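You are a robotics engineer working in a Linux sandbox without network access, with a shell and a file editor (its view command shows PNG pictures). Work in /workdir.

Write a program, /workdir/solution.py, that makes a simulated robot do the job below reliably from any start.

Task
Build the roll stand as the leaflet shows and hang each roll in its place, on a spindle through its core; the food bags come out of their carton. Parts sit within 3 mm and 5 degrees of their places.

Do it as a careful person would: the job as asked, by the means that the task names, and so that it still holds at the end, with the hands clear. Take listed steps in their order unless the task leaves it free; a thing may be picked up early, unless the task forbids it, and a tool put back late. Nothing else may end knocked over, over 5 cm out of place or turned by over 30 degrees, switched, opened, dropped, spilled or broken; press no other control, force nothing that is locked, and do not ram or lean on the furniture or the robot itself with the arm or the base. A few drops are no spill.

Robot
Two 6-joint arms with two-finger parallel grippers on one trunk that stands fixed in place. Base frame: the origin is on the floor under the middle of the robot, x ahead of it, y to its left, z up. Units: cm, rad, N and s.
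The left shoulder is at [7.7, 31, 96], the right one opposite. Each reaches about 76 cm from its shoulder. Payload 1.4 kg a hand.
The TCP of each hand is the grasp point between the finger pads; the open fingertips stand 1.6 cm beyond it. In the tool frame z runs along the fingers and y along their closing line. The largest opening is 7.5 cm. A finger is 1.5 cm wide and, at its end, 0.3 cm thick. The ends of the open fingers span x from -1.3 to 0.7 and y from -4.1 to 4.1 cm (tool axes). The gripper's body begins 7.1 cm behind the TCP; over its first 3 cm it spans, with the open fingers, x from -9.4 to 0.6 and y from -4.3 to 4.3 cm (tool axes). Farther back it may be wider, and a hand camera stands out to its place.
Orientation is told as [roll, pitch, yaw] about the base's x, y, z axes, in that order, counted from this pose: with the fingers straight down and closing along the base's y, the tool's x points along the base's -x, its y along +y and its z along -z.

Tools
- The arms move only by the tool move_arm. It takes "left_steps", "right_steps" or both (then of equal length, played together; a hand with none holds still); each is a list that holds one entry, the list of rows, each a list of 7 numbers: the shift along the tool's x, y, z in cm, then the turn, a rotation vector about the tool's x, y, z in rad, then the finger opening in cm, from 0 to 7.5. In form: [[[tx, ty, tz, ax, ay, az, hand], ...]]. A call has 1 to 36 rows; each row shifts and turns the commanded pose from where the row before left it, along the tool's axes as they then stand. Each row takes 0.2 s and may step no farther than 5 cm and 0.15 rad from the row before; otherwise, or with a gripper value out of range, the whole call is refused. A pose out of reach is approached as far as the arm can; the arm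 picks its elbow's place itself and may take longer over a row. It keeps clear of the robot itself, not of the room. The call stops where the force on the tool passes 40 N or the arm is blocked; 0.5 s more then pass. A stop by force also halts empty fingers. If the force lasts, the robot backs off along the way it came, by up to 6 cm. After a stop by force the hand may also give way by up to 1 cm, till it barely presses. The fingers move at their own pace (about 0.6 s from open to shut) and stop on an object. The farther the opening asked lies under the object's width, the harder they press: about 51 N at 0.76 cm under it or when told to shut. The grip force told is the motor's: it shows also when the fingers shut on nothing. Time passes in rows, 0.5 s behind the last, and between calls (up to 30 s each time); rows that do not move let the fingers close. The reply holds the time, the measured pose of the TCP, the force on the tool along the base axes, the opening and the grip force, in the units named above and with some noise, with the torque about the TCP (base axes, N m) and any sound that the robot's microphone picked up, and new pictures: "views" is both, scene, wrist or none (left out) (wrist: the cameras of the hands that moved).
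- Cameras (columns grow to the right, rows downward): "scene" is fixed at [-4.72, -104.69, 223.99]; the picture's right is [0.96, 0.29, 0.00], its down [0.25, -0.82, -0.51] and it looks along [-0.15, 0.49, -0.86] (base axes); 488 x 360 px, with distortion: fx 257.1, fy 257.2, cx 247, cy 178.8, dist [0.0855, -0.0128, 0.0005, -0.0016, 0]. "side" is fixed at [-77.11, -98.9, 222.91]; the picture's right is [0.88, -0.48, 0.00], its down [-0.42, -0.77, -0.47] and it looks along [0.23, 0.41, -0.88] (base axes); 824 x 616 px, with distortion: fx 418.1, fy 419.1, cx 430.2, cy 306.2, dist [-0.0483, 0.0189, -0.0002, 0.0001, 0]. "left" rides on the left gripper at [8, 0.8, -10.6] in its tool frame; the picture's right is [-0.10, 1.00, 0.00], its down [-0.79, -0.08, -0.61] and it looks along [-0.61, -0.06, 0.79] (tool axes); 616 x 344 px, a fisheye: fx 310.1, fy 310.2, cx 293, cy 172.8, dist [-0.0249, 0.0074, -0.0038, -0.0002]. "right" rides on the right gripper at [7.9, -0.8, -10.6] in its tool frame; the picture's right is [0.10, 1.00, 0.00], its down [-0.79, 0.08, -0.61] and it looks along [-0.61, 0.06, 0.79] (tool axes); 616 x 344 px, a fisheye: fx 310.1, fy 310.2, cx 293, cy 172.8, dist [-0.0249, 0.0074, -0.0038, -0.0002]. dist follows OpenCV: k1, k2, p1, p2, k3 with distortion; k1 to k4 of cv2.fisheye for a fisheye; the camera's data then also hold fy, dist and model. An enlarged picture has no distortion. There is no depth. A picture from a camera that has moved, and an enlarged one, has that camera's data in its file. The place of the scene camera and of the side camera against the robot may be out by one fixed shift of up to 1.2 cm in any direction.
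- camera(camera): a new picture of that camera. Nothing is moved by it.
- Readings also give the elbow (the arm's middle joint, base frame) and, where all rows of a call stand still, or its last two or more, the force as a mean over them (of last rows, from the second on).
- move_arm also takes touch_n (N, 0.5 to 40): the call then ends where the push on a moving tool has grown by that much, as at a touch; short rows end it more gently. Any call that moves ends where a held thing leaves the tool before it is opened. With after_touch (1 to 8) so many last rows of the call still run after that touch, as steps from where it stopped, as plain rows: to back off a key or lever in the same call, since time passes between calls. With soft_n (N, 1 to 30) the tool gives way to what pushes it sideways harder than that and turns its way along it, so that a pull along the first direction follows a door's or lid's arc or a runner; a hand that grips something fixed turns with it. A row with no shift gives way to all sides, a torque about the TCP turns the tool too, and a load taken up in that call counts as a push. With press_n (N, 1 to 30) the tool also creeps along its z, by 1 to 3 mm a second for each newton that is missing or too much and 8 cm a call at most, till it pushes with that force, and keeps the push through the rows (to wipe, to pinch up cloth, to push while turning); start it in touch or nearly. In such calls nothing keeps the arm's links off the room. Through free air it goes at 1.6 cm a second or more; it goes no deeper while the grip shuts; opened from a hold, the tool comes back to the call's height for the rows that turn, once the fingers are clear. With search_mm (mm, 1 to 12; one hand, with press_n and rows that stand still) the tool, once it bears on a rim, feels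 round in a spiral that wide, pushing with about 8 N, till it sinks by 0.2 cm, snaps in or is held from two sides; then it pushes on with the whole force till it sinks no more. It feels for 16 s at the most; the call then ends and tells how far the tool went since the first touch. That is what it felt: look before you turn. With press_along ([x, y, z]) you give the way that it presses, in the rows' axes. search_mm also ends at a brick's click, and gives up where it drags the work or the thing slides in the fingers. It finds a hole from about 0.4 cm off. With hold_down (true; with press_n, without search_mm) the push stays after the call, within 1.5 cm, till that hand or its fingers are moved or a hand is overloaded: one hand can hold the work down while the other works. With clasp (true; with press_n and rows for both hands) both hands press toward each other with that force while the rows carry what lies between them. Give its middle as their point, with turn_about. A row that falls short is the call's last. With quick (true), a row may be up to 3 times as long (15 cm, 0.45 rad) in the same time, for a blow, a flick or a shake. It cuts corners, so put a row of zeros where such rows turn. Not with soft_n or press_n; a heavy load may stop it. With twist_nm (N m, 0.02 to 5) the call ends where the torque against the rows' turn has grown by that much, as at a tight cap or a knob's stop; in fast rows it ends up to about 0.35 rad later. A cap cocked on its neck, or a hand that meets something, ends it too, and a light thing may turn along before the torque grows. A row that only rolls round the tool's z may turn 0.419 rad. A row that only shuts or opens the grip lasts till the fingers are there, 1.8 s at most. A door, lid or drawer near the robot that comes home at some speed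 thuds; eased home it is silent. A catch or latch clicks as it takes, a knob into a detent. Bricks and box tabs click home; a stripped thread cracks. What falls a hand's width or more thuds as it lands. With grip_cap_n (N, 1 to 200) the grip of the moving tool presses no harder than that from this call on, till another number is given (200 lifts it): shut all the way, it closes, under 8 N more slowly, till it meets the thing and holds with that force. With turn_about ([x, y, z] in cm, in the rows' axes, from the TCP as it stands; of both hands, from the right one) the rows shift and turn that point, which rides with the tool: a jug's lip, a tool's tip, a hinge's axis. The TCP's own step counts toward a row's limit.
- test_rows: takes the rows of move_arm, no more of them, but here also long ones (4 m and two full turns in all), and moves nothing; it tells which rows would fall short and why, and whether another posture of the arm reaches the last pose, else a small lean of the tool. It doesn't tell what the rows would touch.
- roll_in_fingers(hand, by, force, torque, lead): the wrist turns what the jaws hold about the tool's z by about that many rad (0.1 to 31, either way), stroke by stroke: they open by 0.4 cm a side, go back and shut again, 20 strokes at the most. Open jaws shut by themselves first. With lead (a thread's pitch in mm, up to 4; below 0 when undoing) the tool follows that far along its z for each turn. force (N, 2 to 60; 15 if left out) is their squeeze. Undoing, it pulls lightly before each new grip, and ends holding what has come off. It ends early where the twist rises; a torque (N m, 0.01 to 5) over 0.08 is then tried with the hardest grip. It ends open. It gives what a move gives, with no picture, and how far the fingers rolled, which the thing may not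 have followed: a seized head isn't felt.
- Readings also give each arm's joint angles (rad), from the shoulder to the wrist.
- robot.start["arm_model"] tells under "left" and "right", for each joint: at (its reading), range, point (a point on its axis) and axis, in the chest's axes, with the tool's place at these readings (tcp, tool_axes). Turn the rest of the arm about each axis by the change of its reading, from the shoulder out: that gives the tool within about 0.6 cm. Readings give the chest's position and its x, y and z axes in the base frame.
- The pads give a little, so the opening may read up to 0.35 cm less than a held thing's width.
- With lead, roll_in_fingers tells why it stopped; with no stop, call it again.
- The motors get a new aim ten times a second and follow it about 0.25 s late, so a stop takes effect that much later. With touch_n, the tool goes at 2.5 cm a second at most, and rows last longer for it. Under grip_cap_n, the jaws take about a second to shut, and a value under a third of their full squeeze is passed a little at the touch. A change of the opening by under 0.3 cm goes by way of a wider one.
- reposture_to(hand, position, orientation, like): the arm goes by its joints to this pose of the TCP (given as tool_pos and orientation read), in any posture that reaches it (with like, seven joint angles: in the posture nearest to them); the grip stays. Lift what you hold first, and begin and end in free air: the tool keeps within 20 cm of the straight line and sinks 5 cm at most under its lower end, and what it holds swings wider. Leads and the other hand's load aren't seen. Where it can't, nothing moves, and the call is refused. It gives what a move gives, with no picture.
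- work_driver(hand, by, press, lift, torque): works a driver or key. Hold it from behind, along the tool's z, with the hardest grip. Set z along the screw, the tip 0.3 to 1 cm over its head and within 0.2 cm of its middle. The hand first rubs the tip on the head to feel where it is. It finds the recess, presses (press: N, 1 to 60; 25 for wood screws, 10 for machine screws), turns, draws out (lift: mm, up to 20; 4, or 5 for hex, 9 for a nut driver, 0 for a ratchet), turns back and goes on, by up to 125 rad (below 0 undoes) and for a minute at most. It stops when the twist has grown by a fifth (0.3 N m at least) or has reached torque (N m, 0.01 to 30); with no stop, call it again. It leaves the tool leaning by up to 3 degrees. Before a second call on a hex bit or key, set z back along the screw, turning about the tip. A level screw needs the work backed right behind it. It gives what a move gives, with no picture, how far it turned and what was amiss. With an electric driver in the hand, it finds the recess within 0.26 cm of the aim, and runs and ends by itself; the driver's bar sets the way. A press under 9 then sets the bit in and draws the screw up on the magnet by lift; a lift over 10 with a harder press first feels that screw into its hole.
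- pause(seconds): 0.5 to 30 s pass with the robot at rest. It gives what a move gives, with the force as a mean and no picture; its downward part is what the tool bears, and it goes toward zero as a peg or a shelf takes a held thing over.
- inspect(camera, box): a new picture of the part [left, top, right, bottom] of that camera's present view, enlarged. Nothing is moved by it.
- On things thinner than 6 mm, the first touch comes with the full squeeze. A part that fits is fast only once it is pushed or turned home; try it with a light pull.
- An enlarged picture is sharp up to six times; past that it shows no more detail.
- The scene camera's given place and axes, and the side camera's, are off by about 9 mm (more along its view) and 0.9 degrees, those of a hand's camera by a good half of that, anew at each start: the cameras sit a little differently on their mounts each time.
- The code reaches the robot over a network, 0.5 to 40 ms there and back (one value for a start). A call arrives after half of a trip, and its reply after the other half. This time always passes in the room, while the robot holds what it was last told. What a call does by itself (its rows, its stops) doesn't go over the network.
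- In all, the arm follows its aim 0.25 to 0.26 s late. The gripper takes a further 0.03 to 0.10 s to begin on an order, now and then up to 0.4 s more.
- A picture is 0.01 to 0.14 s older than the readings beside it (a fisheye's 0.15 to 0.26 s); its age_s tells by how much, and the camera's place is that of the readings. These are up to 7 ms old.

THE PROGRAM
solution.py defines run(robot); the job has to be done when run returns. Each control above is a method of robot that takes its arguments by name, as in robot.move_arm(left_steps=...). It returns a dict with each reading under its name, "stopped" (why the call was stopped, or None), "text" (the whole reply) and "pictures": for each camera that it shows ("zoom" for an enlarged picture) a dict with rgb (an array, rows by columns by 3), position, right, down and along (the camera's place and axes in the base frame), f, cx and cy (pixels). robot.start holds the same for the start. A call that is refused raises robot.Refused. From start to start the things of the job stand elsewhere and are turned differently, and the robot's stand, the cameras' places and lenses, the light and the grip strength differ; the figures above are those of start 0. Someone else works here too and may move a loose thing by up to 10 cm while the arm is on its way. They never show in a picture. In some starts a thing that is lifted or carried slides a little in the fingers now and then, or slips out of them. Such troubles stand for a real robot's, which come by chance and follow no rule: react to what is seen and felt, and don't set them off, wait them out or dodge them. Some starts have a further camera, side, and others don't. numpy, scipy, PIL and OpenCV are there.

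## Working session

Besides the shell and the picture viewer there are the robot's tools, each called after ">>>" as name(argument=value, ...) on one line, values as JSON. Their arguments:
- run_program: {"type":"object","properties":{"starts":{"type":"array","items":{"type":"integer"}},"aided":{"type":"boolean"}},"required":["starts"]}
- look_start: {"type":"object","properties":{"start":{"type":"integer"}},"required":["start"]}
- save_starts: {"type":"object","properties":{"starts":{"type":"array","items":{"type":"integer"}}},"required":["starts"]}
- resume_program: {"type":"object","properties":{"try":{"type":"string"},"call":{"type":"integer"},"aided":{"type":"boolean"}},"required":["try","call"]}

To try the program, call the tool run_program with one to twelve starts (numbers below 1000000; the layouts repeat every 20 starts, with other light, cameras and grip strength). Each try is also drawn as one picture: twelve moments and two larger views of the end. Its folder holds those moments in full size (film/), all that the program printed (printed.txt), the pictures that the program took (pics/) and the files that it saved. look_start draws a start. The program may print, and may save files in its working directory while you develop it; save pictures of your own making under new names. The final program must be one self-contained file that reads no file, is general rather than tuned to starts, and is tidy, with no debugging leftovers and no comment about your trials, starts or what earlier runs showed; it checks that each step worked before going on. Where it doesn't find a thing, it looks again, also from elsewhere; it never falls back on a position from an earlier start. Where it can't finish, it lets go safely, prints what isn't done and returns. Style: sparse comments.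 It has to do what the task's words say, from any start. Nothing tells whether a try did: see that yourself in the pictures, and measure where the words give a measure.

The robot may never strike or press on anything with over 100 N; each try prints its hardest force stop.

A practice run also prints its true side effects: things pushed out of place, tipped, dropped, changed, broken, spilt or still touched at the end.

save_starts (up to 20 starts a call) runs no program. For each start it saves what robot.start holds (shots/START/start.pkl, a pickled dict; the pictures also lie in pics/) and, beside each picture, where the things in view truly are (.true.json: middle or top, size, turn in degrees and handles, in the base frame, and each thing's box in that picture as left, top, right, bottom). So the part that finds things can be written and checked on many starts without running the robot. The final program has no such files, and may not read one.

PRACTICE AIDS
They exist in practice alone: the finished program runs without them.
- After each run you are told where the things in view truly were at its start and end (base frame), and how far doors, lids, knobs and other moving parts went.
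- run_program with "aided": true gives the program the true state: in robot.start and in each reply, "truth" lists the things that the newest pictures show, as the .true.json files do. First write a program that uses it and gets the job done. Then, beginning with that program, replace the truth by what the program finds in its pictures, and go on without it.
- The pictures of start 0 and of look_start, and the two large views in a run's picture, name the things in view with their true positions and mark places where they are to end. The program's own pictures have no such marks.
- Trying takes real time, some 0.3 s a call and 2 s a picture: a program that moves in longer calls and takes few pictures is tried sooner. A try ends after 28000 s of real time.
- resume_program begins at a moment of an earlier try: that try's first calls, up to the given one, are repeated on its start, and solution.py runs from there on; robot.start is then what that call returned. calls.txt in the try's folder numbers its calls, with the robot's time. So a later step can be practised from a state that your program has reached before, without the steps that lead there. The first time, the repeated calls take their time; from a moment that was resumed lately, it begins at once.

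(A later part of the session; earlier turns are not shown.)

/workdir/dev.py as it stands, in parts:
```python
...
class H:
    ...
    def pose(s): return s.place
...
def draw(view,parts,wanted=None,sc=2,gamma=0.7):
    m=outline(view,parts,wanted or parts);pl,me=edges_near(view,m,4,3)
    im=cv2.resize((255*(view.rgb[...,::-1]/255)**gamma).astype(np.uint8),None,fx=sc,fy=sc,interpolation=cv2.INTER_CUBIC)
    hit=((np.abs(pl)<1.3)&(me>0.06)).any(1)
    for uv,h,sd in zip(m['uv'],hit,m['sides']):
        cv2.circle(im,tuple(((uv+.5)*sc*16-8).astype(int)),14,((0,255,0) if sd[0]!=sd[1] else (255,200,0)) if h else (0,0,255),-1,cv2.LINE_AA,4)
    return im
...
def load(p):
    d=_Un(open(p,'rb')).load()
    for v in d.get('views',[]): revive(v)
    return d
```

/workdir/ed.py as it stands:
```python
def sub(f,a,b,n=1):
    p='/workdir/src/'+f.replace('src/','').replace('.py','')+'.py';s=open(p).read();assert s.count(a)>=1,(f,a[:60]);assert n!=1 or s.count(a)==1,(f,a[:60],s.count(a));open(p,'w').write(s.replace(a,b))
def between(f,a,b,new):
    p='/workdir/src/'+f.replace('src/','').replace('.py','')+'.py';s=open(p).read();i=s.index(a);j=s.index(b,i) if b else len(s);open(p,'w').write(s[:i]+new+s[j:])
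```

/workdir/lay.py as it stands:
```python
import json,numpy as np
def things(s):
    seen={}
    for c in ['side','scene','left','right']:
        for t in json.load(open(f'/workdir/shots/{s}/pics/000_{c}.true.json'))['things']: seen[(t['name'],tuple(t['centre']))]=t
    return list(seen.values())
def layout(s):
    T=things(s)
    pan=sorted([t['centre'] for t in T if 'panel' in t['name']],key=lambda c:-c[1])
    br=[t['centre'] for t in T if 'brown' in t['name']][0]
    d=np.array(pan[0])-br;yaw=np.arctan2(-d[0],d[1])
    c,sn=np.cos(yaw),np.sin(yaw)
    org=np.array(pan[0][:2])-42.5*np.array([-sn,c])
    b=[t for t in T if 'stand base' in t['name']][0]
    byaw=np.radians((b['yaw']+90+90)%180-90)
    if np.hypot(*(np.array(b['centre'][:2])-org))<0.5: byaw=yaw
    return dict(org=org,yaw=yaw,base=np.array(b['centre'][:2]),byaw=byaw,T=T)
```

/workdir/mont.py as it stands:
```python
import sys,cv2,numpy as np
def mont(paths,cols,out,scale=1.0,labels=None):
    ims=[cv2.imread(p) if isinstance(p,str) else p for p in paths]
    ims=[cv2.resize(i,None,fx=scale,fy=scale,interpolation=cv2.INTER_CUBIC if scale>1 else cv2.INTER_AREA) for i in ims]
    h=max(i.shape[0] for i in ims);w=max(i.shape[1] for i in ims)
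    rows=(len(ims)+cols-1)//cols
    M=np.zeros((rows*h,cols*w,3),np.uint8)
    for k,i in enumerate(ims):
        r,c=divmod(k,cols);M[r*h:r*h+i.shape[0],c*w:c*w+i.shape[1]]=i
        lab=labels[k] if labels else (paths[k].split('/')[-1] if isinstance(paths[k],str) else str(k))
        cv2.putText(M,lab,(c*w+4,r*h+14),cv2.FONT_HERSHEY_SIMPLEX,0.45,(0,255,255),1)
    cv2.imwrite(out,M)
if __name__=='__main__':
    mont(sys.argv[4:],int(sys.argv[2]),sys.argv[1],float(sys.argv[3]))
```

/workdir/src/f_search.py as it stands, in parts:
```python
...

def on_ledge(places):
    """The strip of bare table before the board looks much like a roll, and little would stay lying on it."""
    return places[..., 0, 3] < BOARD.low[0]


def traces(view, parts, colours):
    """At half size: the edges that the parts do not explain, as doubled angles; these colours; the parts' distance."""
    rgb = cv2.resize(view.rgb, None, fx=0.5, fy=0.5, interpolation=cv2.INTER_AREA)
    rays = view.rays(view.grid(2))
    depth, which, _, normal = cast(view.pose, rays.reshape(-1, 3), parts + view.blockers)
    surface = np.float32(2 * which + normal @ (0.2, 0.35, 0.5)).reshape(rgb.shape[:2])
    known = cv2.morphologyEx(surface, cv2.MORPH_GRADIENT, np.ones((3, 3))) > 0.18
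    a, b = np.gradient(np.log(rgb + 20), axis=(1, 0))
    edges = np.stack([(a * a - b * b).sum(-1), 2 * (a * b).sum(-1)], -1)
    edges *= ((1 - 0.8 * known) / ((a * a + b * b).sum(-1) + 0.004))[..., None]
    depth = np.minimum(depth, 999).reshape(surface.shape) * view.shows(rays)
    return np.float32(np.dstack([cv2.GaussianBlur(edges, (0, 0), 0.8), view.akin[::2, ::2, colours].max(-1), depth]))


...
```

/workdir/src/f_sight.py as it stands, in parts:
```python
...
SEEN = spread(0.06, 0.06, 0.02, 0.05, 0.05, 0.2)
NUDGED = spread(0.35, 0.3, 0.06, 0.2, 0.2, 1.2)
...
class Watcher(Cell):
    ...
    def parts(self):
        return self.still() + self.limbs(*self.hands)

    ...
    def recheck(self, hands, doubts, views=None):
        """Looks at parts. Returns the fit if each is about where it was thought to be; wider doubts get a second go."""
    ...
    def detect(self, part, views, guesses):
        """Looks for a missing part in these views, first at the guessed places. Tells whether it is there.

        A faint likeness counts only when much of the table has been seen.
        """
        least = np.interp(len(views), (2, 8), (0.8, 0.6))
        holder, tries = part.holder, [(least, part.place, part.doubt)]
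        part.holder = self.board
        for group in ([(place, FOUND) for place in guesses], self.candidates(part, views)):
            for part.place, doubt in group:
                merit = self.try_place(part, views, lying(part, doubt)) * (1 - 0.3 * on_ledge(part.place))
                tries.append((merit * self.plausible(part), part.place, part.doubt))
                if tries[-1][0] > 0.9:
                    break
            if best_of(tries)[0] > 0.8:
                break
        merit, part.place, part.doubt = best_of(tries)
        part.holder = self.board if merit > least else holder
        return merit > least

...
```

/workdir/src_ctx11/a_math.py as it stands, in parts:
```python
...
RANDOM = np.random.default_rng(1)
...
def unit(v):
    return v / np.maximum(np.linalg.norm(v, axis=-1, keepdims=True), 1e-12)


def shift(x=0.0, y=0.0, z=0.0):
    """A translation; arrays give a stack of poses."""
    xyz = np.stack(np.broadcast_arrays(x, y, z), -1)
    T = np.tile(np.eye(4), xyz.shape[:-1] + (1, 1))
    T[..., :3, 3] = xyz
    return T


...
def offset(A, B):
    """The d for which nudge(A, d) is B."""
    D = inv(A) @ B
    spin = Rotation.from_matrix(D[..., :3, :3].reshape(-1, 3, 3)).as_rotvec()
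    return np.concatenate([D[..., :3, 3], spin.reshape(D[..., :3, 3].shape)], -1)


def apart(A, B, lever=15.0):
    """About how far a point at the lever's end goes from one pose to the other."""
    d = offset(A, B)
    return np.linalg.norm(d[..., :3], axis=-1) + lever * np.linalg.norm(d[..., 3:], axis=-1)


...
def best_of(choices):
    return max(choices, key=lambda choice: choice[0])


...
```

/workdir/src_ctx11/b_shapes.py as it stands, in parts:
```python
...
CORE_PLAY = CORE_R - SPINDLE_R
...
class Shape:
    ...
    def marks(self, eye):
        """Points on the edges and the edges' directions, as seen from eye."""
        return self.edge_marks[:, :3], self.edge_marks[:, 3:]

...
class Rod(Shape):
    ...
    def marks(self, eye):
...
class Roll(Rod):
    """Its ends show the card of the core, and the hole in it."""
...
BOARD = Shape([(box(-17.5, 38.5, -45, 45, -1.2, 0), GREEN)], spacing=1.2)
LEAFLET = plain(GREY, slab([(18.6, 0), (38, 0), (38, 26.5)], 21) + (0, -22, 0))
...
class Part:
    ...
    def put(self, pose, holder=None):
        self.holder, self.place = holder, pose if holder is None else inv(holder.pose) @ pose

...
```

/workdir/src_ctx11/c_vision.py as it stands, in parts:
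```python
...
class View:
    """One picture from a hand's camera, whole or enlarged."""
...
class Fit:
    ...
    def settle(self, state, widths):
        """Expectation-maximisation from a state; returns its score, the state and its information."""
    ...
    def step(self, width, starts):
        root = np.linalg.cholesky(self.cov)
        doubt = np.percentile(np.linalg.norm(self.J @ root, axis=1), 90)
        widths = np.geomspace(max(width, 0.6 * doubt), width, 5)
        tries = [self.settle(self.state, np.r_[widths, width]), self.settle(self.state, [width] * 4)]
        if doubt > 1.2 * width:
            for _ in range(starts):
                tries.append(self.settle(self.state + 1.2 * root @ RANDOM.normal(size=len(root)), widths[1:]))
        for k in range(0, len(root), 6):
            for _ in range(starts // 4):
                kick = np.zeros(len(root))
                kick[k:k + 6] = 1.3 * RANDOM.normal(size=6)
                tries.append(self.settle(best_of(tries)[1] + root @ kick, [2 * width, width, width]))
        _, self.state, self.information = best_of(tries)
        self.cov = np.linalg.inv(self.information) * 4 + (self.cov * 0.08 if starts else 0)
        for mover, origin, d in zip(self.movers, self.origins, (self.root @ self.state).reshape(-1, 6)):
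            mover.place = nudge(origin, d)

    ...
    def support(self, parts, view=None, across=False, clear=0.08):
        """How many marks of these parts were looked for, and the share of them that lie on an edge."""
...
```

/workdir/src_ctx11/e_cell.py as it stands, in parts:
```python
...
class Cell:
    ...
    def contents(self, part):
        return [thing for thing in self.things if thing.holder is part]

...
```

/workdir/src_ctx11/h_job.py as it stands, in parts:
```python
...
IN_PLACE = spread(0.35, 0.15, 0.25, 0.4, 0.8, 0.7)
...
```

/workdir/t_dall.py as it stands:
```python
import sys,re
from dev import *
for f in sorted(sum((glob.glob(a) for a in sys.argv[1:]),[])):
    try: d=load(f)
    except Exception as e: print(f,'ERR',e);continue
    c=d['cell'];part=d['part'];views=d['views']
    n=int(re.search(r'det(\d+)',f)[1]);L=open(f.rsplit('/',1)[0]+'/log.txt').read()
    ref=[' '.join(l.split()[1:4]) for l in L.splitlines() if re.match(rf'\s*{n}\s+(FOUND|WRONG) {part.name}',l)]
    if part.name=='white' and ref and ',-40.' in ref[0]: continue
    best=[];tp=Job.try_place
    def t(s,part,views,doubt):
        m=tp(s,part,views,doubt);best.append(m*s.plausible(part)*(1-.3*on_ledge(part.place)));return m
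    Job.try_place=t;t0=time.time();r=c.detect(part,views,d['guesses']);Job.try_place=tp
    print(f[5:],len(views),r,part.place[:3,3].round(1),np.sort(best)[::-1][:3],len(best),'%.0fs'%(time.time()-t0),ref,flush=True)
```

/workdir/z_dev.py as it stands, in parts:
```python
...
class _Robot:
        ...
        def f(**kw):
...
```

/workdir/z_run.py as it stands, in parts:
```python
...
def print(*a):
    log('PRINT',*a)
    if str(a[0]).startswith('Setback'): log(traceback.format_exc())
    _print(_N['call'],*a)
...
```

```bash
cd /workdir && cat > e.py <<'E'
from ed import *
between('f_search','def on_ledge(places):','def traces(view','''def deceptive(places):
    """The leaflet, and the strip of table before the board, can look like a roll; little would stay lying on them."""
    x, y = places[..., 0, 3], places[..., 1, 3]
    return (x < BOARD.low[0]) | ((x > LEAFLET.low[0] + 1) & (y > LEAFLET.low[1]) & (y < LEAFLET.high[1]))


''')
sub('f_search','on_ledge(places)\n','deceptive(places)\n')
sub('f_sight','(1 - 0.3 * on_ledge(part.place))','(1 - 0.35 * deceptive(part.place))')
E
cat ed.py; python3 e.py; sed -n 8,22p src/f_search.py; sed -i 's/(1-.3\*on_ledge/(1-.35*deceptive/' t_dall.py; python3 lg.py 028_start135 1 385 470 | cut -c1-170 | grep -v -E "fit[0-9]"
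```

```text
def sub(f,a,b,n=1):
    p='/workdir/src/'+f.replace('src/','').replace('.py','')+'.py';s=open(p).read();assert s.count(a)>=1,(f,a[:60]);assert n!=1 or s.count(a)==1,(f,a[:60],s.count(a));open(p,'w').write(s.replace(a,b))
def between(f,a,b,new):
    p='/workdir/src/'+f.replace('src/','').replace('.py','')+'.py';s=open(p).read();i=s.index(a);j=s.index(b,i) if b else len(s);open(p,'w').write(s[:i]+new+s[j:])

def ground(x, y):
    """The height of the board or the table, in the board's axes."""
    return np.where((x > BOARD.low[0]) & (abs(y) < BOARD.high[1]), 0, TABLE_Z - BOARD_Z)


def deceptive(places):
    """The leaflet, and the strip of table before the board, can look like a roll; little would stay lying on them."""
    x, y = places[..., 0, 3], places[..., 1, 3]
    return (x < BOARD.low[0]) | ((x > LEAFLET.low[0] + 1) & (y > LEAFLET.low[1]) & (y < LEAFLET.high[1]))


def traces(view, parts, colours):
    """At half size: the edges that the parts do not explain, as doubled angles; these colours; the parts' distance."""
    rgb = cv2.resize(view.rgb, None, fx=0.5, fy=0.5, interpolation=cv2.INTER_AREA)
== runs/028_start135/log.txt
386 EXAM True 3 blue 0.11 sd 0.03 spindle -0.23 sd 0.03
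390 EXAM True 4 blue -0.07 sd 0.02 spindle -0.39 sd 0.03
392 slide right (43.8,-3.6,83.7|-174,25,-174) ->  off (0.13,-0.03,0.23|0.2,-0.2,-0.1) F 0,0,0 w 3.6
394 MOVED roll spindle -3.7,3.8,8.3 tilt 62 near -3.8,-1.9,9.5
395 EXAM True 3 blue 0.37 sd 0.03 spindle 0.29 sd 0.04
395 slide right (43.8,-3.7,83.7|-174,25,-174) ->  off (0.05,0.03,0.09|0.2,-0.3,0.1) F -2,-2,-1 w 3.6
396 slide right (43.8,-3.6,85.4|-174,25,-174) ->  off (0.05,-0.06,-0.19|-0.1,0.2,0) F -1,0,-2 w 3.6
399 slide right (43.6,-3.7,83.7|-174,25,-174) ->  off (0.06,0.07,0.03|0,-0.1,0.1) F 2,1,0 w 3.6
402 EXAM True 3 blue 0.21 sd 0.03 spindle -0.17 sd 0.05
402 slide right (43.3,-3.6,83.6|-174,25,-174) ->  off (0.22,0.03,-0.05|0.1,0,-0.1) F 2,1,-1 w 3.6
403 slide right (43.5,-3.6,85.2|-174,25,-174) ->  off (0.01,-0.11,-0.41|-0.3,0.5,0) F 0,0,-2 w 3.6
409 slide right (43.7,-3.6,83.6|-174,25,-174) ->  off (0.08,0.09,0.21|0.2,-0.3,0) F -1,1,0 w 3.6
412 EXAM True 3 blue 0.26 sd 0.03 spindle 0.30 sd 0.04
412 slide right (43.8,-3.6,83.6|-174,25,-174) ->  off (0.14,0,0.06|0.1,-0.1,0) F -5,-4,0 w 3.6
413 slide right (43.9,-3.6,85.3|-174,25,-174) ->  off (0.05,-0.15,-0.24|-0.3,0.2,0) F 0,-1,-2 w 3.6
416 slide right (43.6,-3.6,83.6|-174,25,-174) ->  off (0.09,0.12,0.29|0.3,-0.2,0.1) F -3,-2,-1 w 3.6
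418 MOVED roll spindle -4,3.8,8.3 tilt 91 near -3.7,3.8,8.3
419 EXAM True 3 blue 0.30 sd 0.03 spindle 0.30 sd 0.04
419 slide right (43.8,-3.6,83.6|-174,25,-174) ->  off (0,0.04,0.2|0,-0.2,0) F 0,1,0 w 3.6
420 slide right (43.8,-3.5,85.4|-174,25,-174) ->  off (-0.02,-0.06,-0.18|-0.2,0.3,0) F 0,0,-2 w 3.6
423 slide right (43.5,-3.6,83.6|-174,25,-174) ->  off (0.08,0.1,0.35|0.1,-0.3,0.1) F 0,-1,-1 w 3.6
426 EXAM True 3 blue 0.08 sd 0.03 spindle 0.30 sd 0.04
426 slide right (43.8,-3.6,83.6|-174,25,-174) ->  off (0.06,0.09,0.39|0.3,-0.3,-0.1) F -1,0,0 w 3.6
427 slide right (43.9,-3.5,85.6|-174,25,-174) ->  off (0,-0.05,-0.02|-0.2,0.1,0.2) F 0,0,-3 w 3.6
430 slide right (43.6,-3.6,83.6|-174,25,-174) ->  off (0.21,0.01,0.16|0.1,-0.2,-0.1) F 0,0,0 w 3.6
432 MOVED roll spindle -4.5,3.9,8.3 tilt 92 near -4,3.8,8.3
433 WRONG spindle (-4.5,3.9,8.3) tilt 92 h 1.2 err (1,-0.2,-0.1|-0.2)
433 EXAM True 3 blue 0.19 sd 0.03 spindle 0.30 sd 0.04
433 slide right (43.9,-3.7,83.6|-174,25,-174) ->  off (0.04,0,0.07|0,0,-0.3) F -2,-2,0 w 3.6
434 slide right (43.9,-3.7,85.3|-174,25,-174) ->  off (-0.04,-0.02,-0.32|-0.4,0.5,0) F 0,1,-2 w 3.6
435 slide right (43.9,-3.7,89.8|-173,24,-174) ->  off (-0.06,-0.08,-0.19|-0.3,0.2,0) F 0,0,-2 w 3.6
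436 !! hang the spindle of the blue roll does not settle in its slots
436 PRINT Setback: the spindle of the blue roll does not settle in its slots.
436 RECOVER 1 t=1051
438 seek left blue
439 WRONG spindle (-4.5,3.8,13.5) tilt 93 h 1.7 err (0.7,-0.1,0|-0.1) -> True -> True
439 seek left spindle
440 RELOCATE spindle (-1.29,0.28,0.18|0,-0.8,2.1) -> False
440 watch left
442 seek left base
443 STEP t=1066
443 load blue roll
443 hang right blue roll
443 go right (43.6,-3.7,89.1|-174,25,-174) ->  off (0.02,-0.02,0.03|-0.1,0.1,-0.1) F 2,3,-1 w 3.6
444 watch left
445 align right (-2.8,0,12.7|0,0,90) 0.40
448 EXAM True 3 blue 0.23 sd 0.03 spindle -0.71 sd 0.03
450 slide right (43.9,-3.5,83.6|-174,25,-174) ->  off (0.12,0.03,0.23|0.1,0.1,-0.1) F 4,4,-1 w 3.6
453 EXAM True 3 blue 0.47 sd 0.02 spindle -0.53 sd 0.02
453 slide right (43,-3.6,83.6|-174,24,-174) ->  off (0.11,-0.03,-0.15|0.1,0.3,0.2) F 3,2,-1 w 3.6
454 slide right (43.2,-3.6,85.1|-174,24,-174) ->  off (-0.08,-0.08,-0.28|-0.2,0.3,0) F -1,-1,-3 w 3.6
456 slide right (43.7,-3.6,83.6|-174,24,-174) ->  off (0.13,0.06,0.22|0.2,0,-0.1) F 1,0,0 w 3.6
459 EXAM True 3 blue 0.32 sd 0.02 spindle -0.07 sd 0.03
465 EXAM True 3 blue 0.04 sd 0.02
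465 RELEASE blue (-2.62,0.04,7.99|0,0,89.9) F 0,-2,-2
465 let_go right base
467 slide right (43.5,-3.3,87.7|-173,24,-174) ->  off (0.2,0.13,0.24|0.1,-0.6,0.1) F 0,-1,-2 w 4.58
468 audit blue roll
469 MOVED blue cling film roll -3.8,3.8,7.6 tilt 6 near 0.1,-26.1,1.8
470 EXAM True 3 blue 0.04 sd 0.02 spindle -0.07 sd 0.02
470 STEP t=1104
470 load white roll
470 unpack white
470 TAKE right white x-8.5 z0.4 l0.4 s0.0
```

```bash
cd /workdir && python3 lg.py 028_start135 1 394 460 | grep -E "fit[0-9]|EXAM" | cut -c1-150; python3 - <<'E'
import cv2,glob
print([ (f[-10:],cv2.imread(f).shape) for f in sorted(glob.glob('/workdir/runs/028_start135/fit1[0-3]*.jpg'))][:30])
E
```

```text
395 fit134 4.2s 473:0.81 584:0.84 371:0.90
395 EXAM True 3 blue 0.37 sd 0.03 spindle 0.29 sd 0.04
402 fit135 3.7s 475:0.79 585:0.85 370:0.91
402 EXAM True 3 blue 0.21 sd 0.03 spindle -0.17 sd 0.05
412 fit136 3.2s 479:0.84 582:0.84 372:0.91
412 EXAM True 3 blue 0.26 sd 0.03 spindle 0.30 sd 0.04
419 fit137 1.7s 484:0.83 580:0.85 372:0.91
419 EXAM True 3 blue 0.30 sd 0.03 spindle 0.30 sd 0.04
426 fit138 1.6s 481:0.83 590:0.85 374:0.91
426 EXAM True 3 blue 0.08 sd 0.03 spindle 0.30 sd 0.04
433 fit139 1.8s 477:0.81 588:0.84 373:0.89
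433 EXAM True 3 blue 0.19 sd 0.03 spindle 0.30 sd 0.04
439 fit140 1.3s 641:0.88 619:0.88
440 fit141 1.7s 645:0.87 621:0.88
442 fit142 2.4s 441:0.92 619:0.89
443 fit143 0.6s 438:0.93
448 fit144 1.6s 564:0.86 271:0.91 212:0.90
448 EXAM True 3 blue 0.23 sd 0.03 spindle -0.71 sd 0.03
453 fit145 1.3s 470:0.83 262:0.84 170:0.92
453 EXAM True 3 blue 0.47 sd 0.02 spindle -0.53 sd 0.02
459 fit146 1.2s 479:0.83 267:0.86 165:0.94
459 EXAM True 3 blue 0.32 sd 0.02 spindle -0.07 sd 0.03
[('fit100.jpg', (1032, 924, 3)), ('fit101.jpg', (1032, 924, 3)), ('fit102.jpg', (1032, 924, 3)), ('fit103.jpg', (1956, 924, 3)), ('fit104.jpg', (1032, 924, 3)), ('fit105.jpg', (1032, 924, 3)), ('fit106.jpg', (1032, 924, 3)), ('fit107.jpg', (1032, 924, 3)), ('fit108.jpg', (1032, 924, 3)), ('fit109.jpg', (1032, 924, 3)), ('fit110.jpg', (1956, 924, 3)), ('fit111.jpg', (1032, 924, 3)), ('fit112.jpg', (1032, 924, 3)), ('fit113.jpg', (1032, 924, 3)), ('fit114.jpg', (1032, 924, 3)), ('fit115.jpg', (1956, 924, 3)), ('fit116.jpg', (1032, 924, 3)), ('fit117.jpg', (2880, 924, 3)), ('fit118.jpg', (516, 924, 3)), ('fit119.jpg', (516, 924, 3)), ('fit120.jpg', (1032, 924, 3)), ('fit121.jpg', (1956, 924, 3)), ('fit122.jpg', (1956, 924, 3)), ('fit123.jpg', (1032, 924, 3)), ('fit124.jpg', (1032, 924, 3)), ('fit125.jpg', (1956, 924, 3)), ('fit126.jpg', (1032, 924, 3)), ('fit127.jpg', (1956, 924, 3)), ('fit128.jpg', (516, 924, 3)), ('fit129.jpg', (516, 924, 3))]
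```

```bash
cd /workdir && python3 - <<'E'
import cv2,numpy as np
ims=[cv2.imread(f'/workdir/runs/028_start135/fit{n}.jpg') for n in (135,139)]
cv2.imwrite('v/a.png',cv2.resize(np.hstack(ims),None,fx=0.7,fy=0.7,interpolation=cv2.INTER_AREA))
E
```

```text
(no output)
```

View /workdir/v/a.png

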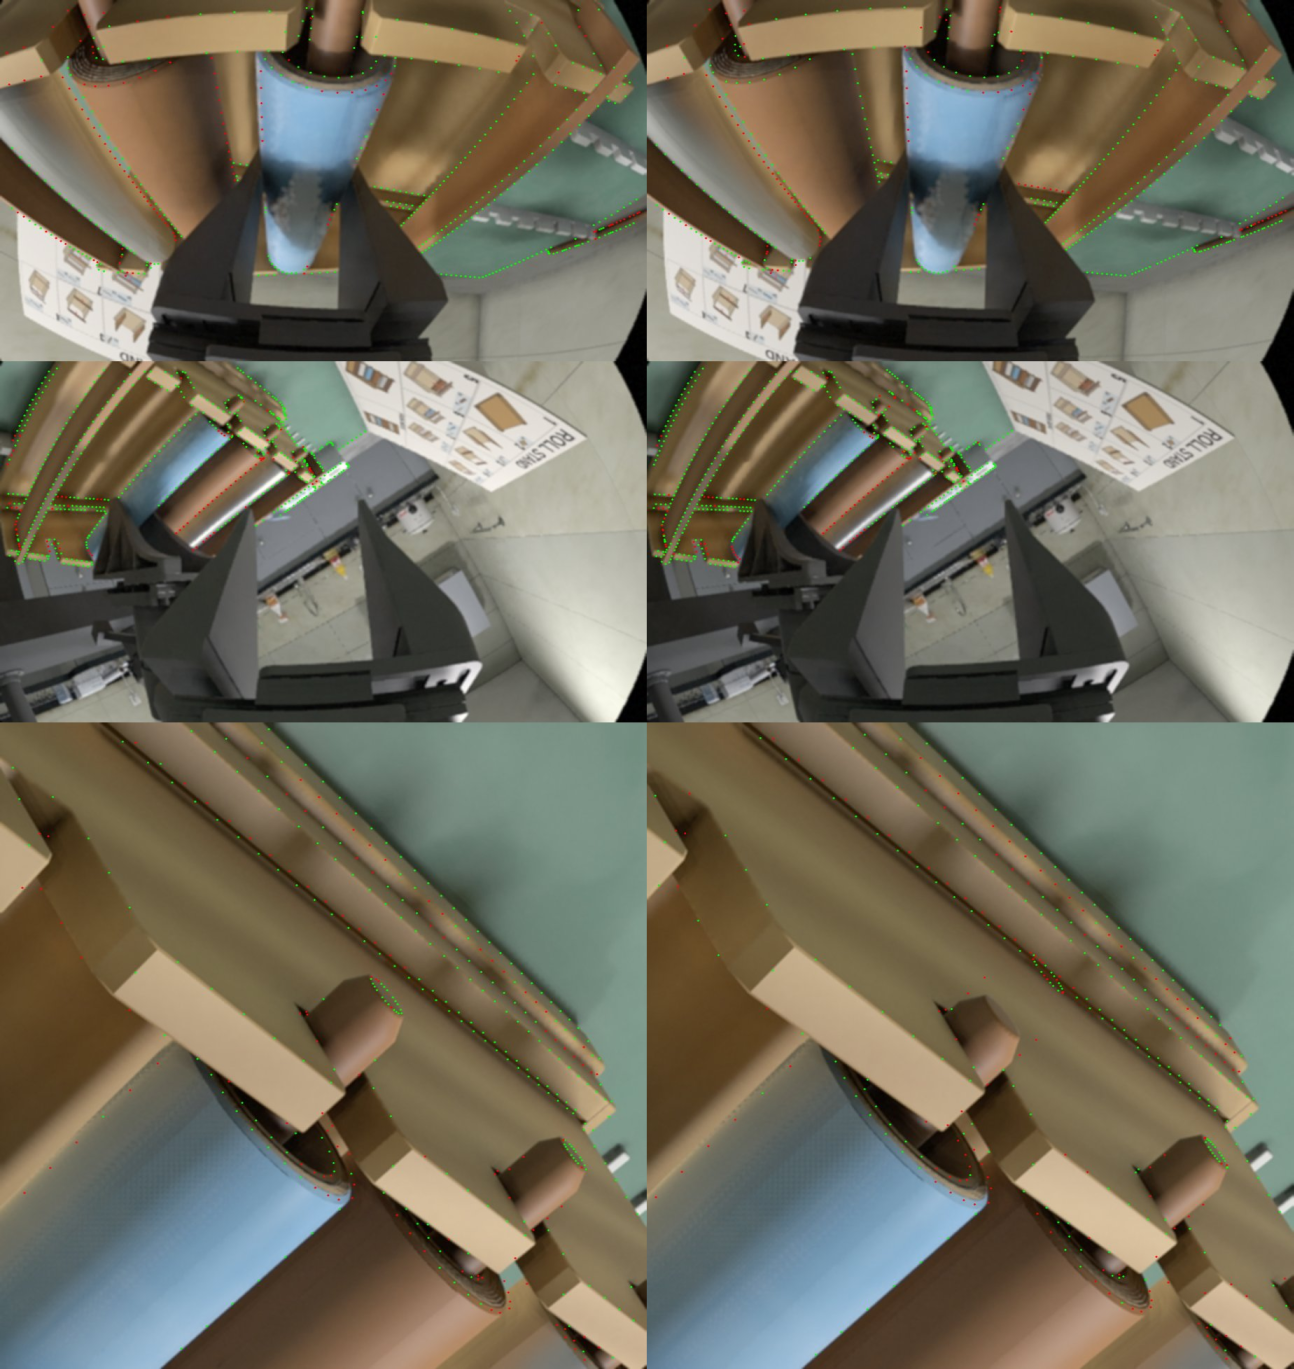

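```bash
cd /workdir && sed -n 1,100p src/b_shapes.py; ls runs/028_start135/*.pkl | tr '\n' ' '; grep -n "dump\|pkl" z_dev.py | head -20
```

```text
# ---------------------------------------------------------------- shapes

GREEN, WOOD, BROWN, BLUE, GREY, DARK, OTHER, CARD, HOLE = range(9)

TABLE_Z, BOARD_Z = 73.5, 74.7
FLOOR, WALL_TOP, GROOVE_Y = 1.8, 2.8, 11.2
RAIL_X, RAIL_SEATS, NOTCH = 12.2, (4.5, 9.86), 1.62
SPINDLE_X, SPINDLE_SEATS = (-8.4, -2.8, 2.8, 8.4), (4.8, 6.0, 7.2, 8.4)
SPINDLE_HALF, SPINDLE_R, ROLL_HALF, CORE_R = 13.1, 0.6, 9.94, 1.3
CORE_PLAY = CORE_R - SPINDLE_R


def box(x0, x1, y0, y1, z0, z1):
    return np.array(list(itertools.product((x0, x1), (y0, y1), (z0, z1))), float)


def slab(profile, half):
    """An (x, z) outline drawn out along y."""
    return np.array([(x, y, z) for x, z in profile for y in (-half, half)])


def rings(stations, n=20):
    a = np.arange(n) * 2 * np.pi / n
    return np.vstack([np.c_[np.full(n, x), r * np.cos(a), r * np.sin(a)] for x, r in stations])


class Shape:
    """Convex solids of known colour, with marks along their edges."""

    def __init__(self, solids, marked=True, spacing=0.6):
        self.colours = np.array([colour for _, colour in solids])
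        self.boxes = np.array([(p.min(0), p.max(0)) for p, _ in solids])
        self.low, self.high = self.boxes[:, 0].min(0), self.boxes[:, 1].max(0)
        faces, edges, corners = [], [], []
        for points, _ in solids:
            hull = ConvexHull(points)
            corners += [points, points[hull.simplices].mean(1)]
            faces.append(np.unique(hull.equations.round(6), axis=0))
            for i, near in enumerate(hull.neighbors):
                for k, j in enumerate(near):
                    if i < j and hull.equations[i, :3] @ hull.equations[j, :3] < 0.93:
                        edges.append(points[np.sort(np.delete(hull.simplices[i], k))])
        most = max(map(len, faces))
        self.planes = np.array([np.vstack([f, np.repeat(f[:1], most - len(f), 0)]) for f in faces])
        marks = []
        for a, b in edges:
            n = int(np.linalg.norm(b - a) / spacing + 0.3)
            marks += [np.r_[a + (b - a) * (k + 0.5) / n, unit(b - a)] for k in range(n)]
        marks = np.array(marks).reshape(-1, 6)
        marks = marks[np.sort(np.unique(marks[:, :3].round(2), axis=0, return_index=True)[1])]
        self.skin = np.vstack(corners[::2] + [marks[:, :3]] + corners[1::2])
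        self.skin = self.skin[np.unique((self.skin / 0.9).round(), axis=0, return_index=True)[1]]
        self.edge_marks = marks if marked else marks[:0]

    def marks(self, eye):
        """Points on the edges and the edges' directions, as seen from eye."""
        return self.edge_marks[:, :3], self.edge_marks[:, 3:]

    def cast(self, eye, rays):
        """For the rays that hit: their indices, distances, colours and face normals."""
        with np.errstate(divide="ignore", invalid="ignore"):
            t = (np.array([self.low, self.high]) - eye)[:, None] / rays
            index = np.flatnonzero((t.min(0).max(1) < t.max(0).min(1)) & (t.max(0).min(1) > 0))
            rate = np.einsum("nd,skd->nsk", rays[index], self.planes[..., :3], optimize=True)
            t = -(self.planes[..., :3] @ eye + self.planes[..., 3]) / rate
        enter = np.where(rate < 0, t, -np.inf)
        face, near = enter.argmax(2), enter.max(2)
        near[(near > np.where(rate >= 0, t, np.inf).min(2)) | (near < 0)] = np.inf
        solid = near.argmin(1)
        rows = np.arange(len(index))
        return index, near[rows, solid], self.colours[solid], self.planes[solid, face[rows, solid], :3]

    def distance(self, points):
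        """Roughly how far points lie outside the shape."""
        gap = np.maximum(self.boxes[:, 0] - points[:, None], points[:, None] - self.boxes[:, 1])
        outside = np.linalg.norm(np.maximum(gap, 0), axis=2)
        planes = (np.einsum("nd,skd->nsk", points, self.planes[..., :3], optimize=True) + self.planes[..., 3]).max(2)
        return np.where(outside > 0, np.maximum(outside, planes), planes).min(1)


class Rod(Shape):
    """A roll or a spindle: round about x, its outline depends on the eye."""

    def __init__(self, half, radius, colour, taper=0.0):
        self.half, self.radius, self.taper = half, radius, taper
        ends = [(side * half, radius - 0.45 * taper) for side in (-1, 1)]
        body = np.unique(rings(ends + [(taper - half, radius), (half - taper, radius)]), axis=0)
        super().__init__([(body, colour)], marked=False)
        self.skin = rings([(x, radius) for x in np.linspace(-half, half, 15)], 8)
        self.rims = rings(ends, 32)

    def marks(self, eye):
        xs = np.linspace(-1, 1, int(self.half * 3 / min(1.0, self.radius))) * (self.half - self.taper - 0.3)
        facing = np.arctan2(eye[2], eye[1])
        aside = np.arccos(min(1.0, self.radius / np.hypot(eye[1], eye[2])))
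        sides = [np.c_[xs, np.tile(self.radius * np.array([np.cos(a), np.sin(a)]), (len(xs), 1))]
                 for a in (facing - aside, facing + aside)]
        return np.vstack(sides + [self.rims]), np.vstack([np.tile(X, (2 * len(xs), 1)), unit(np.cross(X, self.rims))])
runs/028_start135/det031carton.pkl runs/028_start135/det031spindle.pkl runs/028_start135/det031white.pkl runs/028_start135/det506spindle.pkl runs/028_start135/reloc080.pkl runs/028_start135/reloc117.pkl runs/028_start135/reloc440.pkl runs/028_start135/reloc510.pkl runs/028_start135/step031.pkl runs/028_start135/step060.pkl runs/028_start135/step077.pkl runs/028_start135/step083.pkl runs/028_start135/step113.pkl runs/028_start135/step155.pkl runs/028_start135/step180.pkl runs/028_start135/step283.pkl runs/028_start135/step346.pkl runs/028_start135/step436.pkl runs/028_start135/step443.pkl runs/028_start135/step470.pkl runs/028_start135/step497.pkl runs/028_start135/step506.pkl runs/028_start135/step572.pkl 47:def dump(name, o):
48:    with open(name + '.pkl', 'wb') as f: _Pick(f).dump(o)
52:    if KEEP: dump(f"fit{n:03d}", dict(views=views, parts=parts, wanted=wanted, doubts=doubts))
```

```bash
cd /workdir && ls runs/028_start135/pics | grep -E "^(39[45]|40[12]|41[1289]|42[56]|43[23])" | tr '\n' ' '; cat runs/028_start135/pics/433_zoom.json; sed -n '/^class View/,/^def outline/p' src/c_vision.py | head -75
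```

```text
419_left.json 419_left.png 419_right.json 419_right.png 433_left.json 433_left.png 433_right.json 433_right.png class View:
    """One picture from a hand's camera, whole or enlarged."""

    def __init__(self, picture, camera, gains):
        self.camera, self.blockers = camera, []
        self.dist = picture["dist"] if picture.get("model") == "fisheye" else None
        self.focal = np.array([picture["f"], picture.get("fy", picture["f"])])
        self.centre = np.array([picture["cx"], picture["cy"]]) - 0.5
        self.rgb = cv2.GaussianBlur(picture["rgb"] * gains, (0, 0), 0.7)
        self.size = np.array(self.rgb.shape[1::-1])
        odds = colour_odds(chroma_of(self.rgb), (2.0 / (self.rgb[..., 1] + 4)) ** 2)
        odds /= odds.sum(-1, keepdims=True)
        dark = np.clip((38 - self.rgb.max(-1, keepdims=True)) / 24, 0, 1)
        dark = dark * np.maximum(odds[..., GREY:], dark ** 2)
        self.colours = np.concatenate([odds * (1 - dark), dark], -1).astype(np.float32)
        self.akin = self.colours @ AKIN.T

    @property
    def pose(self):
        return self.camera.pose

    def frozen(self, moving):
        """A copy that stays good after the hands have gone on."""
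        view = copy.copy(self)
        view.camera = Part("camera", None, self.pose)
        view.blockers = [Part(part.name, part.shape, part.pose) for part in moving]
        return view

    def warp(self, angle):
        a2 = angle ** 2
        return angle * (1 + a2 * (self.dist[0] + a2 * (self.dist[1] + a2 * (self.dist[2] + a2 * self.dist[3]))))

    def pixels(self, p):
        """Where points, given in the camera's axes, show."""
        if self.dist is None:
            return self.centre + self.focal * p[..., :2] / np.maximum(p[..., 2:], 1e-3)
        r = np.maximum(np.hypot(p[..., :1], p[..., 1:2]), 1e-9)
        return self.centre + self.focal * p[..., :2] * self.warp(np.minimum(np.arctan2(r, p[..., 2:]), 1.4)) / r

    def rays(self, uv):
        m = (uv - self.centre) / self.focal
        if self.dist is None:
            return unit(np.concatenate([m, np.ones_like(m[..., :1])], -1))
        table = np.linspace(0, 1.4, 200)
        angle = np.interp(np.linalg.norm(m, axis=-1, keepdims=True), self.warp(table), table)
        return np.concatenate([unit(m) * np.sin(angle), np.cos(angle)], -1)

    def shows(self, p, margin=4):
        uv = self.pixels(p)
        return ((uv >= margin) & (uv < self.size - 1 - margin)).all(-1) & (unit(p)[..., 2] > 0.48)

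    def grid(self, step):
        """Pixel positions all over the picture."""
        return np.stack(np.meshgrid(*(np.arange(step / 2 - 0.5, n, step) for n in self.size)), -1)


def cast(eye, rays, parts):
    """For rays from a camera at pose eye: the distance, part, colour and normal of what each meets."""
    depth, which = np.full(len(rays), np.inf), np.full(len(rays), -1)
    colour, normal = np.full(len(rays), OTHER), np.tile(Z, (len(rays), 1))
    for k, part in enumerate(parts):
        pose = part.pose
        M = inv(pose) @ eye
        index, t, c, n = part.shape.cast(M[:3, 3], rays @ M[:3, :3].T)
        nearer = t < depth[index]
        index = index[nearer]
        depth[index], which[index], colour[index], normal[index] = t[nearer], k, c[nearer], n[nearer] @ pose[:3, :3].T
    return depth, which, colour, normal


def in_sight(eye, points, parts):
    """Which points, given in the camera's axes, nothing hides."""
    return cast(eye, unit(points), parts)[0] > np.linalg.norm(points, axis=1) - 1.0

cat: runs/028_start135/pics/433_zoom.json: No such file or directory
```

```bash
cd /workdir && for d in runs/0[12]*; do n=$(ls $d/fit*.pkl 2>/dev/null | wc -l); [ $n -gt 0 ] && echo -n "$d:$n "; done; echo; ls runs/028_start135/pics | wc -l; ls runs/028_start135/pics | grep zoom | tr '\n' ' '; sed -n 425,436p runs/028_start135/calls.txt | cut -c1-200; df -h /workdir | tail -1; du -sh runs
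```

```text
runs/011_start0:10 runs/011_start2:10 runs/012_start10:10 runs/012_start15:10 runs/012_start16:10 runs/012_start17:10 runs/012_start19:10 runs/013_start1:53 runs/013_start3:43 
536
005_zoom.json 005_zoom.png 007_zoom.json 007_zoom.png 012_zoom.json 012_zoom.png 013_zoom.json 013_zoom.png 244_zoom.json 244_zoom.png 258_zoom.json 258_zoom.png 270_zoom.json 270_zoom.png 280_zoom.json 280_zoom.png 292_zoom.json 292_zoom.png 304_zoom.json 304_zoom.png 313_zoom.json 313_zoom.png 324_zoom.json 324_zoom.png 325_zoom.json 325_zoom.png 354_zoom.json 354_zoom.png 368_zoom.json 368_zoom.png 382_zoom.json 382_zoom.png 391_zoom.json 391_zoom.png 420_zoom.json 420_zoom.png 434_zoom.json 434_zoom.png 437_zoom.json 437_zoom.png 438_zoom.json 438_zoom.png 443_zoom.json 443_zoom.png 450_zoom.json 450_zoom.png 460_zoom.json 460_zoom.png 467_zoom.json 467_zoom.png 475_zoom.json 475_zoom.png 482_zoom.json 482_zoom.png 497_zoom.json 497_zoom.png 502_zoom.json 502_zoom.png 509_zoom.json 509_zoom.png 515_zoom.json 515_zoom.png 520_zoom.json 520_zoom.png 609_zoom.json 609_zoom.png 610_zoom.json 610_zoom.png 615_zoom.json 615_zoom.png 616_zoom.json 616_zoom.png 620_zoom.json 620_zoom.png 625_zoom.json 625_zoom.png 627_zoom.json 627_zoom.png 629_zoom.json 629_zoom.png 631_zoom.json 631_zoom.png 633_zoom.json 633_zoom.png 425 1035.1 s move_arm
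426 1035.3 s inspect
427 1038.5 s move_arm
428 1040.1 s move_arm
429 1041.3 s move_arm
430 1042.2 s move_arm
431 1043.8 s move_arm
432 1044.5 s move_arm
433 1044.7 s inspect
434 1047.8 s move_arm
435 1049.3 s move_arm
436 1050.9 s move_arm
/dev/vda        252G   12G   70G  14% /
9.8G	runs
```

```bash
cd /workdir && cat runs/028_start135/pics/475_zoom.json; echo; grep -c inspect runs/028_start135/calls.txt; grep inspect runs/028_start135/calls.txt | awk '{printf "%s ", $1}'; echo; ls runs/028_start135/pics | grep png | sed -n '150,215p' | tr '\n' ' '
```

```text
{"position": [63.26, 19.47, 98.78], "right": [0.8245, -0.274, 0.4952], "down": [-0.5171, -0.0093, 0.8559], "along": [-0.23, -0.9617, -0.1494], "f": 1377.4, "cx": 675.8, "cy": 927.2, "age_s": 0.213}
42
4 5 9 10 207 220 231 240 252 263 271 282 283 310 323 337 346 373 386 389 390 395 402 412 419 426 433 448 453 459 465 470 556 557 562 563 567 572 574 576 578 580 
371_left.png 371_right.png 373_left.png 373_right.png 381_left.png 381_right.png 382_zoom.png 386_left.png 386_right.png 390_left.png 390_right.png 391_zoom.png 396_right.png 406_left.png 417_left.png 417_right.png 419_left.png 419_right.png 420_zoom.png 433_left.png 433_right.png 434_zoom.png 436_left.png 436_right.png 437_zoom.png 438_zoom.png 442_left.png 442_right.png 443_zoom.png 449_left.png 449_right.png 450_zoom.png 459_left.png 459_right.png 460_zoom.png 466_left.png 466_right.png 467_zoom.png 474_left.png 474_right.png 475_zoom.png 481_left.png 481_right.png 482_zoom.png 488_left.png 488_right.png 489_left.png 489_right.png 491_left.png 491_right.png 492_left.png 496_left.png 496_right.png 497_zoom.png 501_left.png 501_right.png 502_zoom.png 508_left.png 508_right.png 509_zoom.png 514_left.png 514_right.png 515_zoom.png 519_left.png 519_right.png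 520_zoom.png 
```

```bash
cd /workdir && cat > t_tip.py <<'E'
import sys
from dev import *
from PIL import Image
R='runs/028_start135/'
def pic(n):
    j=json.load(open(R+f'pics/{n}.json'));j['rgb']=np.array(Image.open(R+f'pics/{n}.png').convert('RGB'));return j
ims=[]
for n in (443,450,460,467,475,482):
    out=[]
    for x0 in (-0.3,0,0.3):
        c=load(R+'step436.pkl')['cell'];h=c.left
        roll=c.right.held;sp,=c.contents(roll);b=c.berths[2]
        place=b.places[np.argmin(apart(c.base.pose@b.places,roll.pose,10))]
        c.right.held=None;roll.put(c.base.pose@place@shift(0.2,0,CORE_PLAY),c.base);sp.put(c.base.pose@place@shift(x0,0,CORE_PLAY),c.base)
        views=[View(pic(f'{n-1}_left'),h.camera,h.gains),View(pic(f'{n}_zoom'),h.camera,h.gains)]
        fit=c.recheck([h],{roll:0.3*NUDGED,sp:IN_PLACE,c.base:4*SEEN},views)
        out.append(f"{offset(place,sp.place)[0]:5.2f} {bool(fit) and fit.support([sp])[1]:.2f} {bool(fit) and fit.support([sp],across=True)[1]:.2f}")
        if x0==0: ims.append(draw(views[1],c.parts(),[sp],sc=1)[120:420,200:500])
    print(n,' | '.join(out))
cv2.imwrite('v/a.png',cv2.resize(np.vstack([np.hstack(ims[:3]),np.hstack(ims[3:])]),None,fx=1.5,fy=1.5))
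E
python3 t_tip.py
cat > e.py <<'E'
from ed import *
between('b_shapes','''    def marks(self, eye):
        xs = np.linspace(-1, 1, int(self.half * 3''','class Roll(Rod)','''    def marks(self, eye):
        """Marks on the flanks, which lie closer toward a tapered tip, and on the rims."""
        xs = np.linspace(-1, 1, int(self.half * 3 / min(1.0, self.radius))) * (self.half - self.taper - 0.3)
        if self.taper:
            xs = np.r_[xs, np.outer((-1, 1), self.half - np.arange(0.05, 1.5, 0.08)).ravel()]
        cone = np.maximum(abs(xs) - self.half + self.taper, 0)
        radius, slope = self.radius - 0.45 * cone, -0.45 * np.sign(xs) * (cone > 0)
        aside = np.arccos(np.clip((radius + slope * (eye[0] - xs)) / np.hypot(eye[1], eye[2]), -1, 1))
        around = np.arctan2(eye[2], eye[1]) + np.r_[-aside, aside]
        out = np.c_[0 * around, np.cos(around), np.sin(around)]
        xs, radius, slope = (np.tile(a, 2)[:, None] for a in (xs, radius, slope))
        return np.vstack([xs * X + radius * out, self.rims]), unit(np.vstack([X + slope * out, np.cross(X, self.rims)]))


''')
E
python3 e.py; python3 t_tip.py
```

```text
443 -0.04 0.86 0.83 |  0.28 0.88 0.84 |  0.30 0.90 0.86
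450 -0.18 0.96 0.99 | -0.17 0.97 1.00 |  0.30 0.92 0.89
460 -0.07 0.91 0.91 |  0.30 0.90 0.85 |  0.31 0.90 0.86
467 -0.19 0.96 1.00 | -0.19 0.97 1.00 |  0.30 0.87 0.81
475 -0.44 0.92 0.91 |  0.31 0.84 0.86 |  0.31 0.84 0.87
482 -0.71 0.87 0.87 |  0.30 0.70 0.78 |  0.30 0.70 0.78
443 -0.03 0.91 0.81 | -0.01 0.88 0.77 |  0.26 0.90 0.88
450 -0.16 0.91 0.95 | -0.15 0.91 0.95 |  0.29 0.76 0.88
460 -0.05 0.90 0.90 | -0.03 0.86 0.79 |  0.28 0.91 0.81
467 -0.18 0.92 0.96 | -0.17 0.93 1.00 |  0.31 0.77 0.88
475 -0.42 0.90 0.95 | -0.41 0.90 0.95 |  0.31 0.72 0.91
482 -0.69 0.92 0.95 | -0.00 0.00 0.00 |  0.30 0.00 0.00
```

View /workdir/v/a.png

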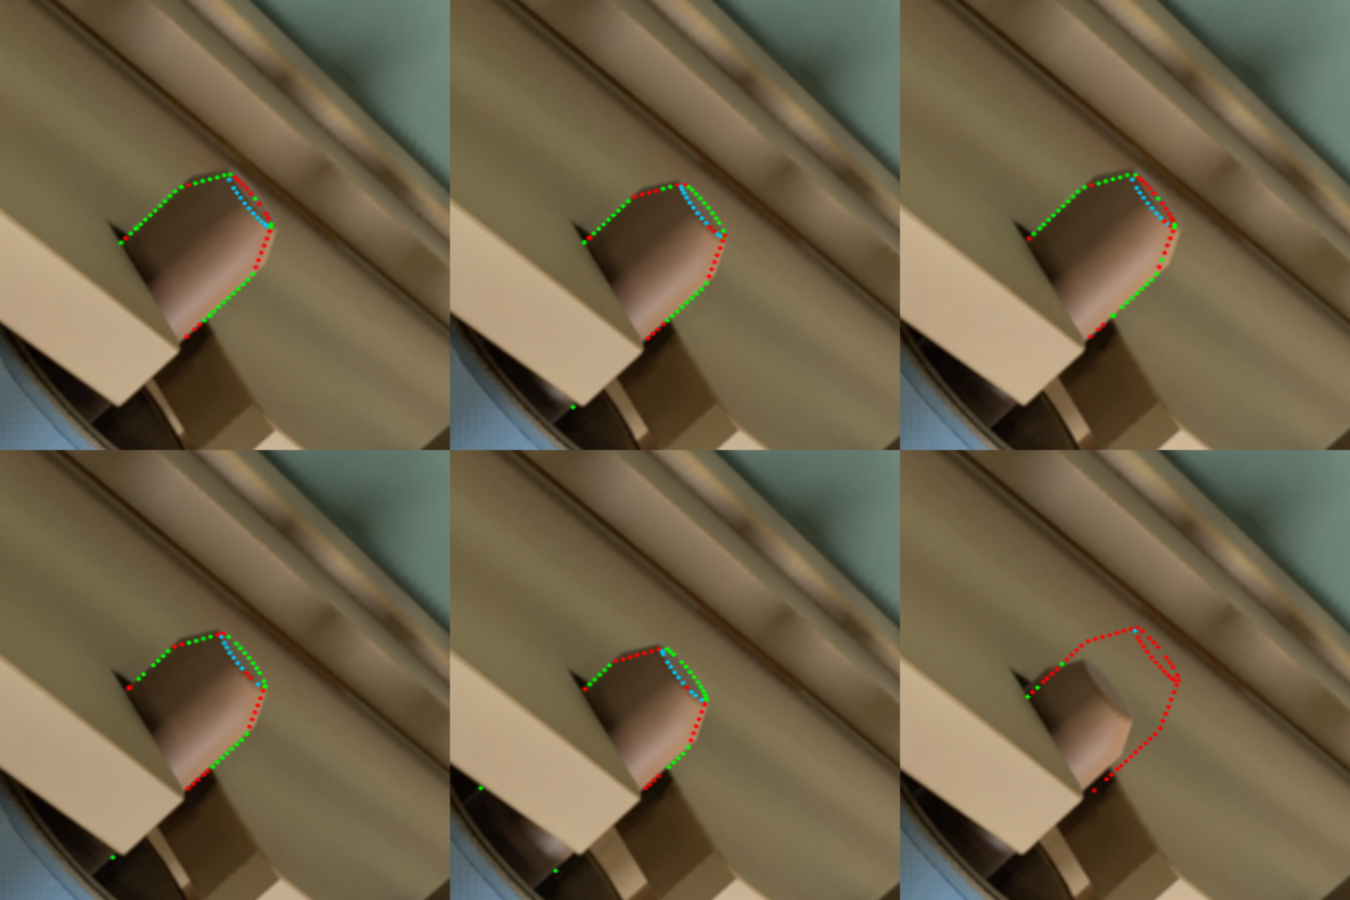

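```bash
cd /workdir && cat > e.py <<'E'
from ed import *
sub('c_vision','''            for _ in range(starts // 4):
                kick = np.zeros(len(root))
                kick[k:k + 6] = 1.3 * RANDOM.normal(size=6)
                tries.append(self.settle(best_of(tries)[1] + root @ kick, [2 * width, width, width]))
''','''            lengthwise = np.outer(np.linspace(-2.8, 2.8, starts // 3), np.eye(6)[0])
            for kick in np.vstack([1.3 * RANDOM.normal(size=(starts // 4, 6)), lengthwise]):
                tries.append(self.settle(best_of(tries)[1] + root[:, k:k + 6] @ kick, [2 * width, width, width]))
''')
E
python3 e.py; for t in 0.55 0.5 0.45 0.4; do sed -i -E "s/BROWN, taper=[0-9.]+\)/BROWN, taper=$t)/" src/b_shapes.py; echo $t; python3 t_tip.py; done
```

```text
0.55
443 -0.03 0.91 0.81 | -0.01 0.91 0.82 |  0.26 0.90 0.88
450 -0.16 0.91 0.95 | -0.15 0.91 0.95 |  0.29 0.76 0.88
460 -0.05 0.90 0.90 | -0.03 0.86 0.79 |  0.28 0.91 0.81
467 -0.18 0.92 0.96 | -0.17 0.93 1.00 |  0.31 0.77 0.88
475 -0.42 0.90 0.95 | -0.41 0.90 0.95 |  0.31 0.72 0.91
482 -0.69 0.92 0.95 | -0.00 0.00 0.00 |  0.30 0.00 0.00
0.5
443  0.02 0.94 0.88 |  0.02 0.92 0.82 |  0.25 0.88 0.83
450 -0.16 0.95 0.96 | -0.15 0.94 0.92 |  0.30 0.79 0.87
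460 -0.00 0.92 0.80 |  0.01 0.93 0.83 |  0.28 0.87 0.87
467 -0.18 0.93 0.91 | -0.17 0.91 0.91 |  0.31 0.76 0.83
475 -0.41 0.92 0.91 | -0.41 0.92 0.91 |  0.31 0.68 0.89
482 -0.69 0.93 0.96 | -0.00 0.00 0.00 |  0.30 0.00 0.00
0.45
443  0.01 0.91 0.77 |  0.02 0.92 0.81 |  0.25 0.86 0.85
450 -0.17 0.95 0.96 | -0.17 0.93 0.92 |  0.29 0.77 0.85
460  0.01 0.93 0.79 |  0.02 0.93 0.79 |  0.28 0.88 0.91
467 -0.19 0.92 0.92 | -0.18 0.92 0.92 |  0.31 0.76 0.89
475 -0.43 0.93 0.95 |  0.30 0.69 0.90 |  0.31 0.69 0.90
482 -0.70 0.90 0.88 | -0.00 0.00 0.00 |  0.30 0.00 0.00
0.4
443  0.01 0.91 0.84 |  0.01 0.91 0.84 |  0.26 0.83 0.80
450 -0.18 0.93 0.87 | -0.18 0.93 0.87 |  0.29 0.77 0.83
460  0.00 0.91 0.76 |  0.02 0.89 0.71 |  0.29 0.85 0.91
467 -0.20 0.91 0.86 | -0.19 0.91 0.87 |  0.30 0.79 0.89
475 -0.44 0.91 0.91 |  0.30 0.70 0.92 |  0.30 0.71 0.91
482 -0.72 0.93 0.96 | -0.00 0.00 0.00 |  0.30 0.00 0.00
```

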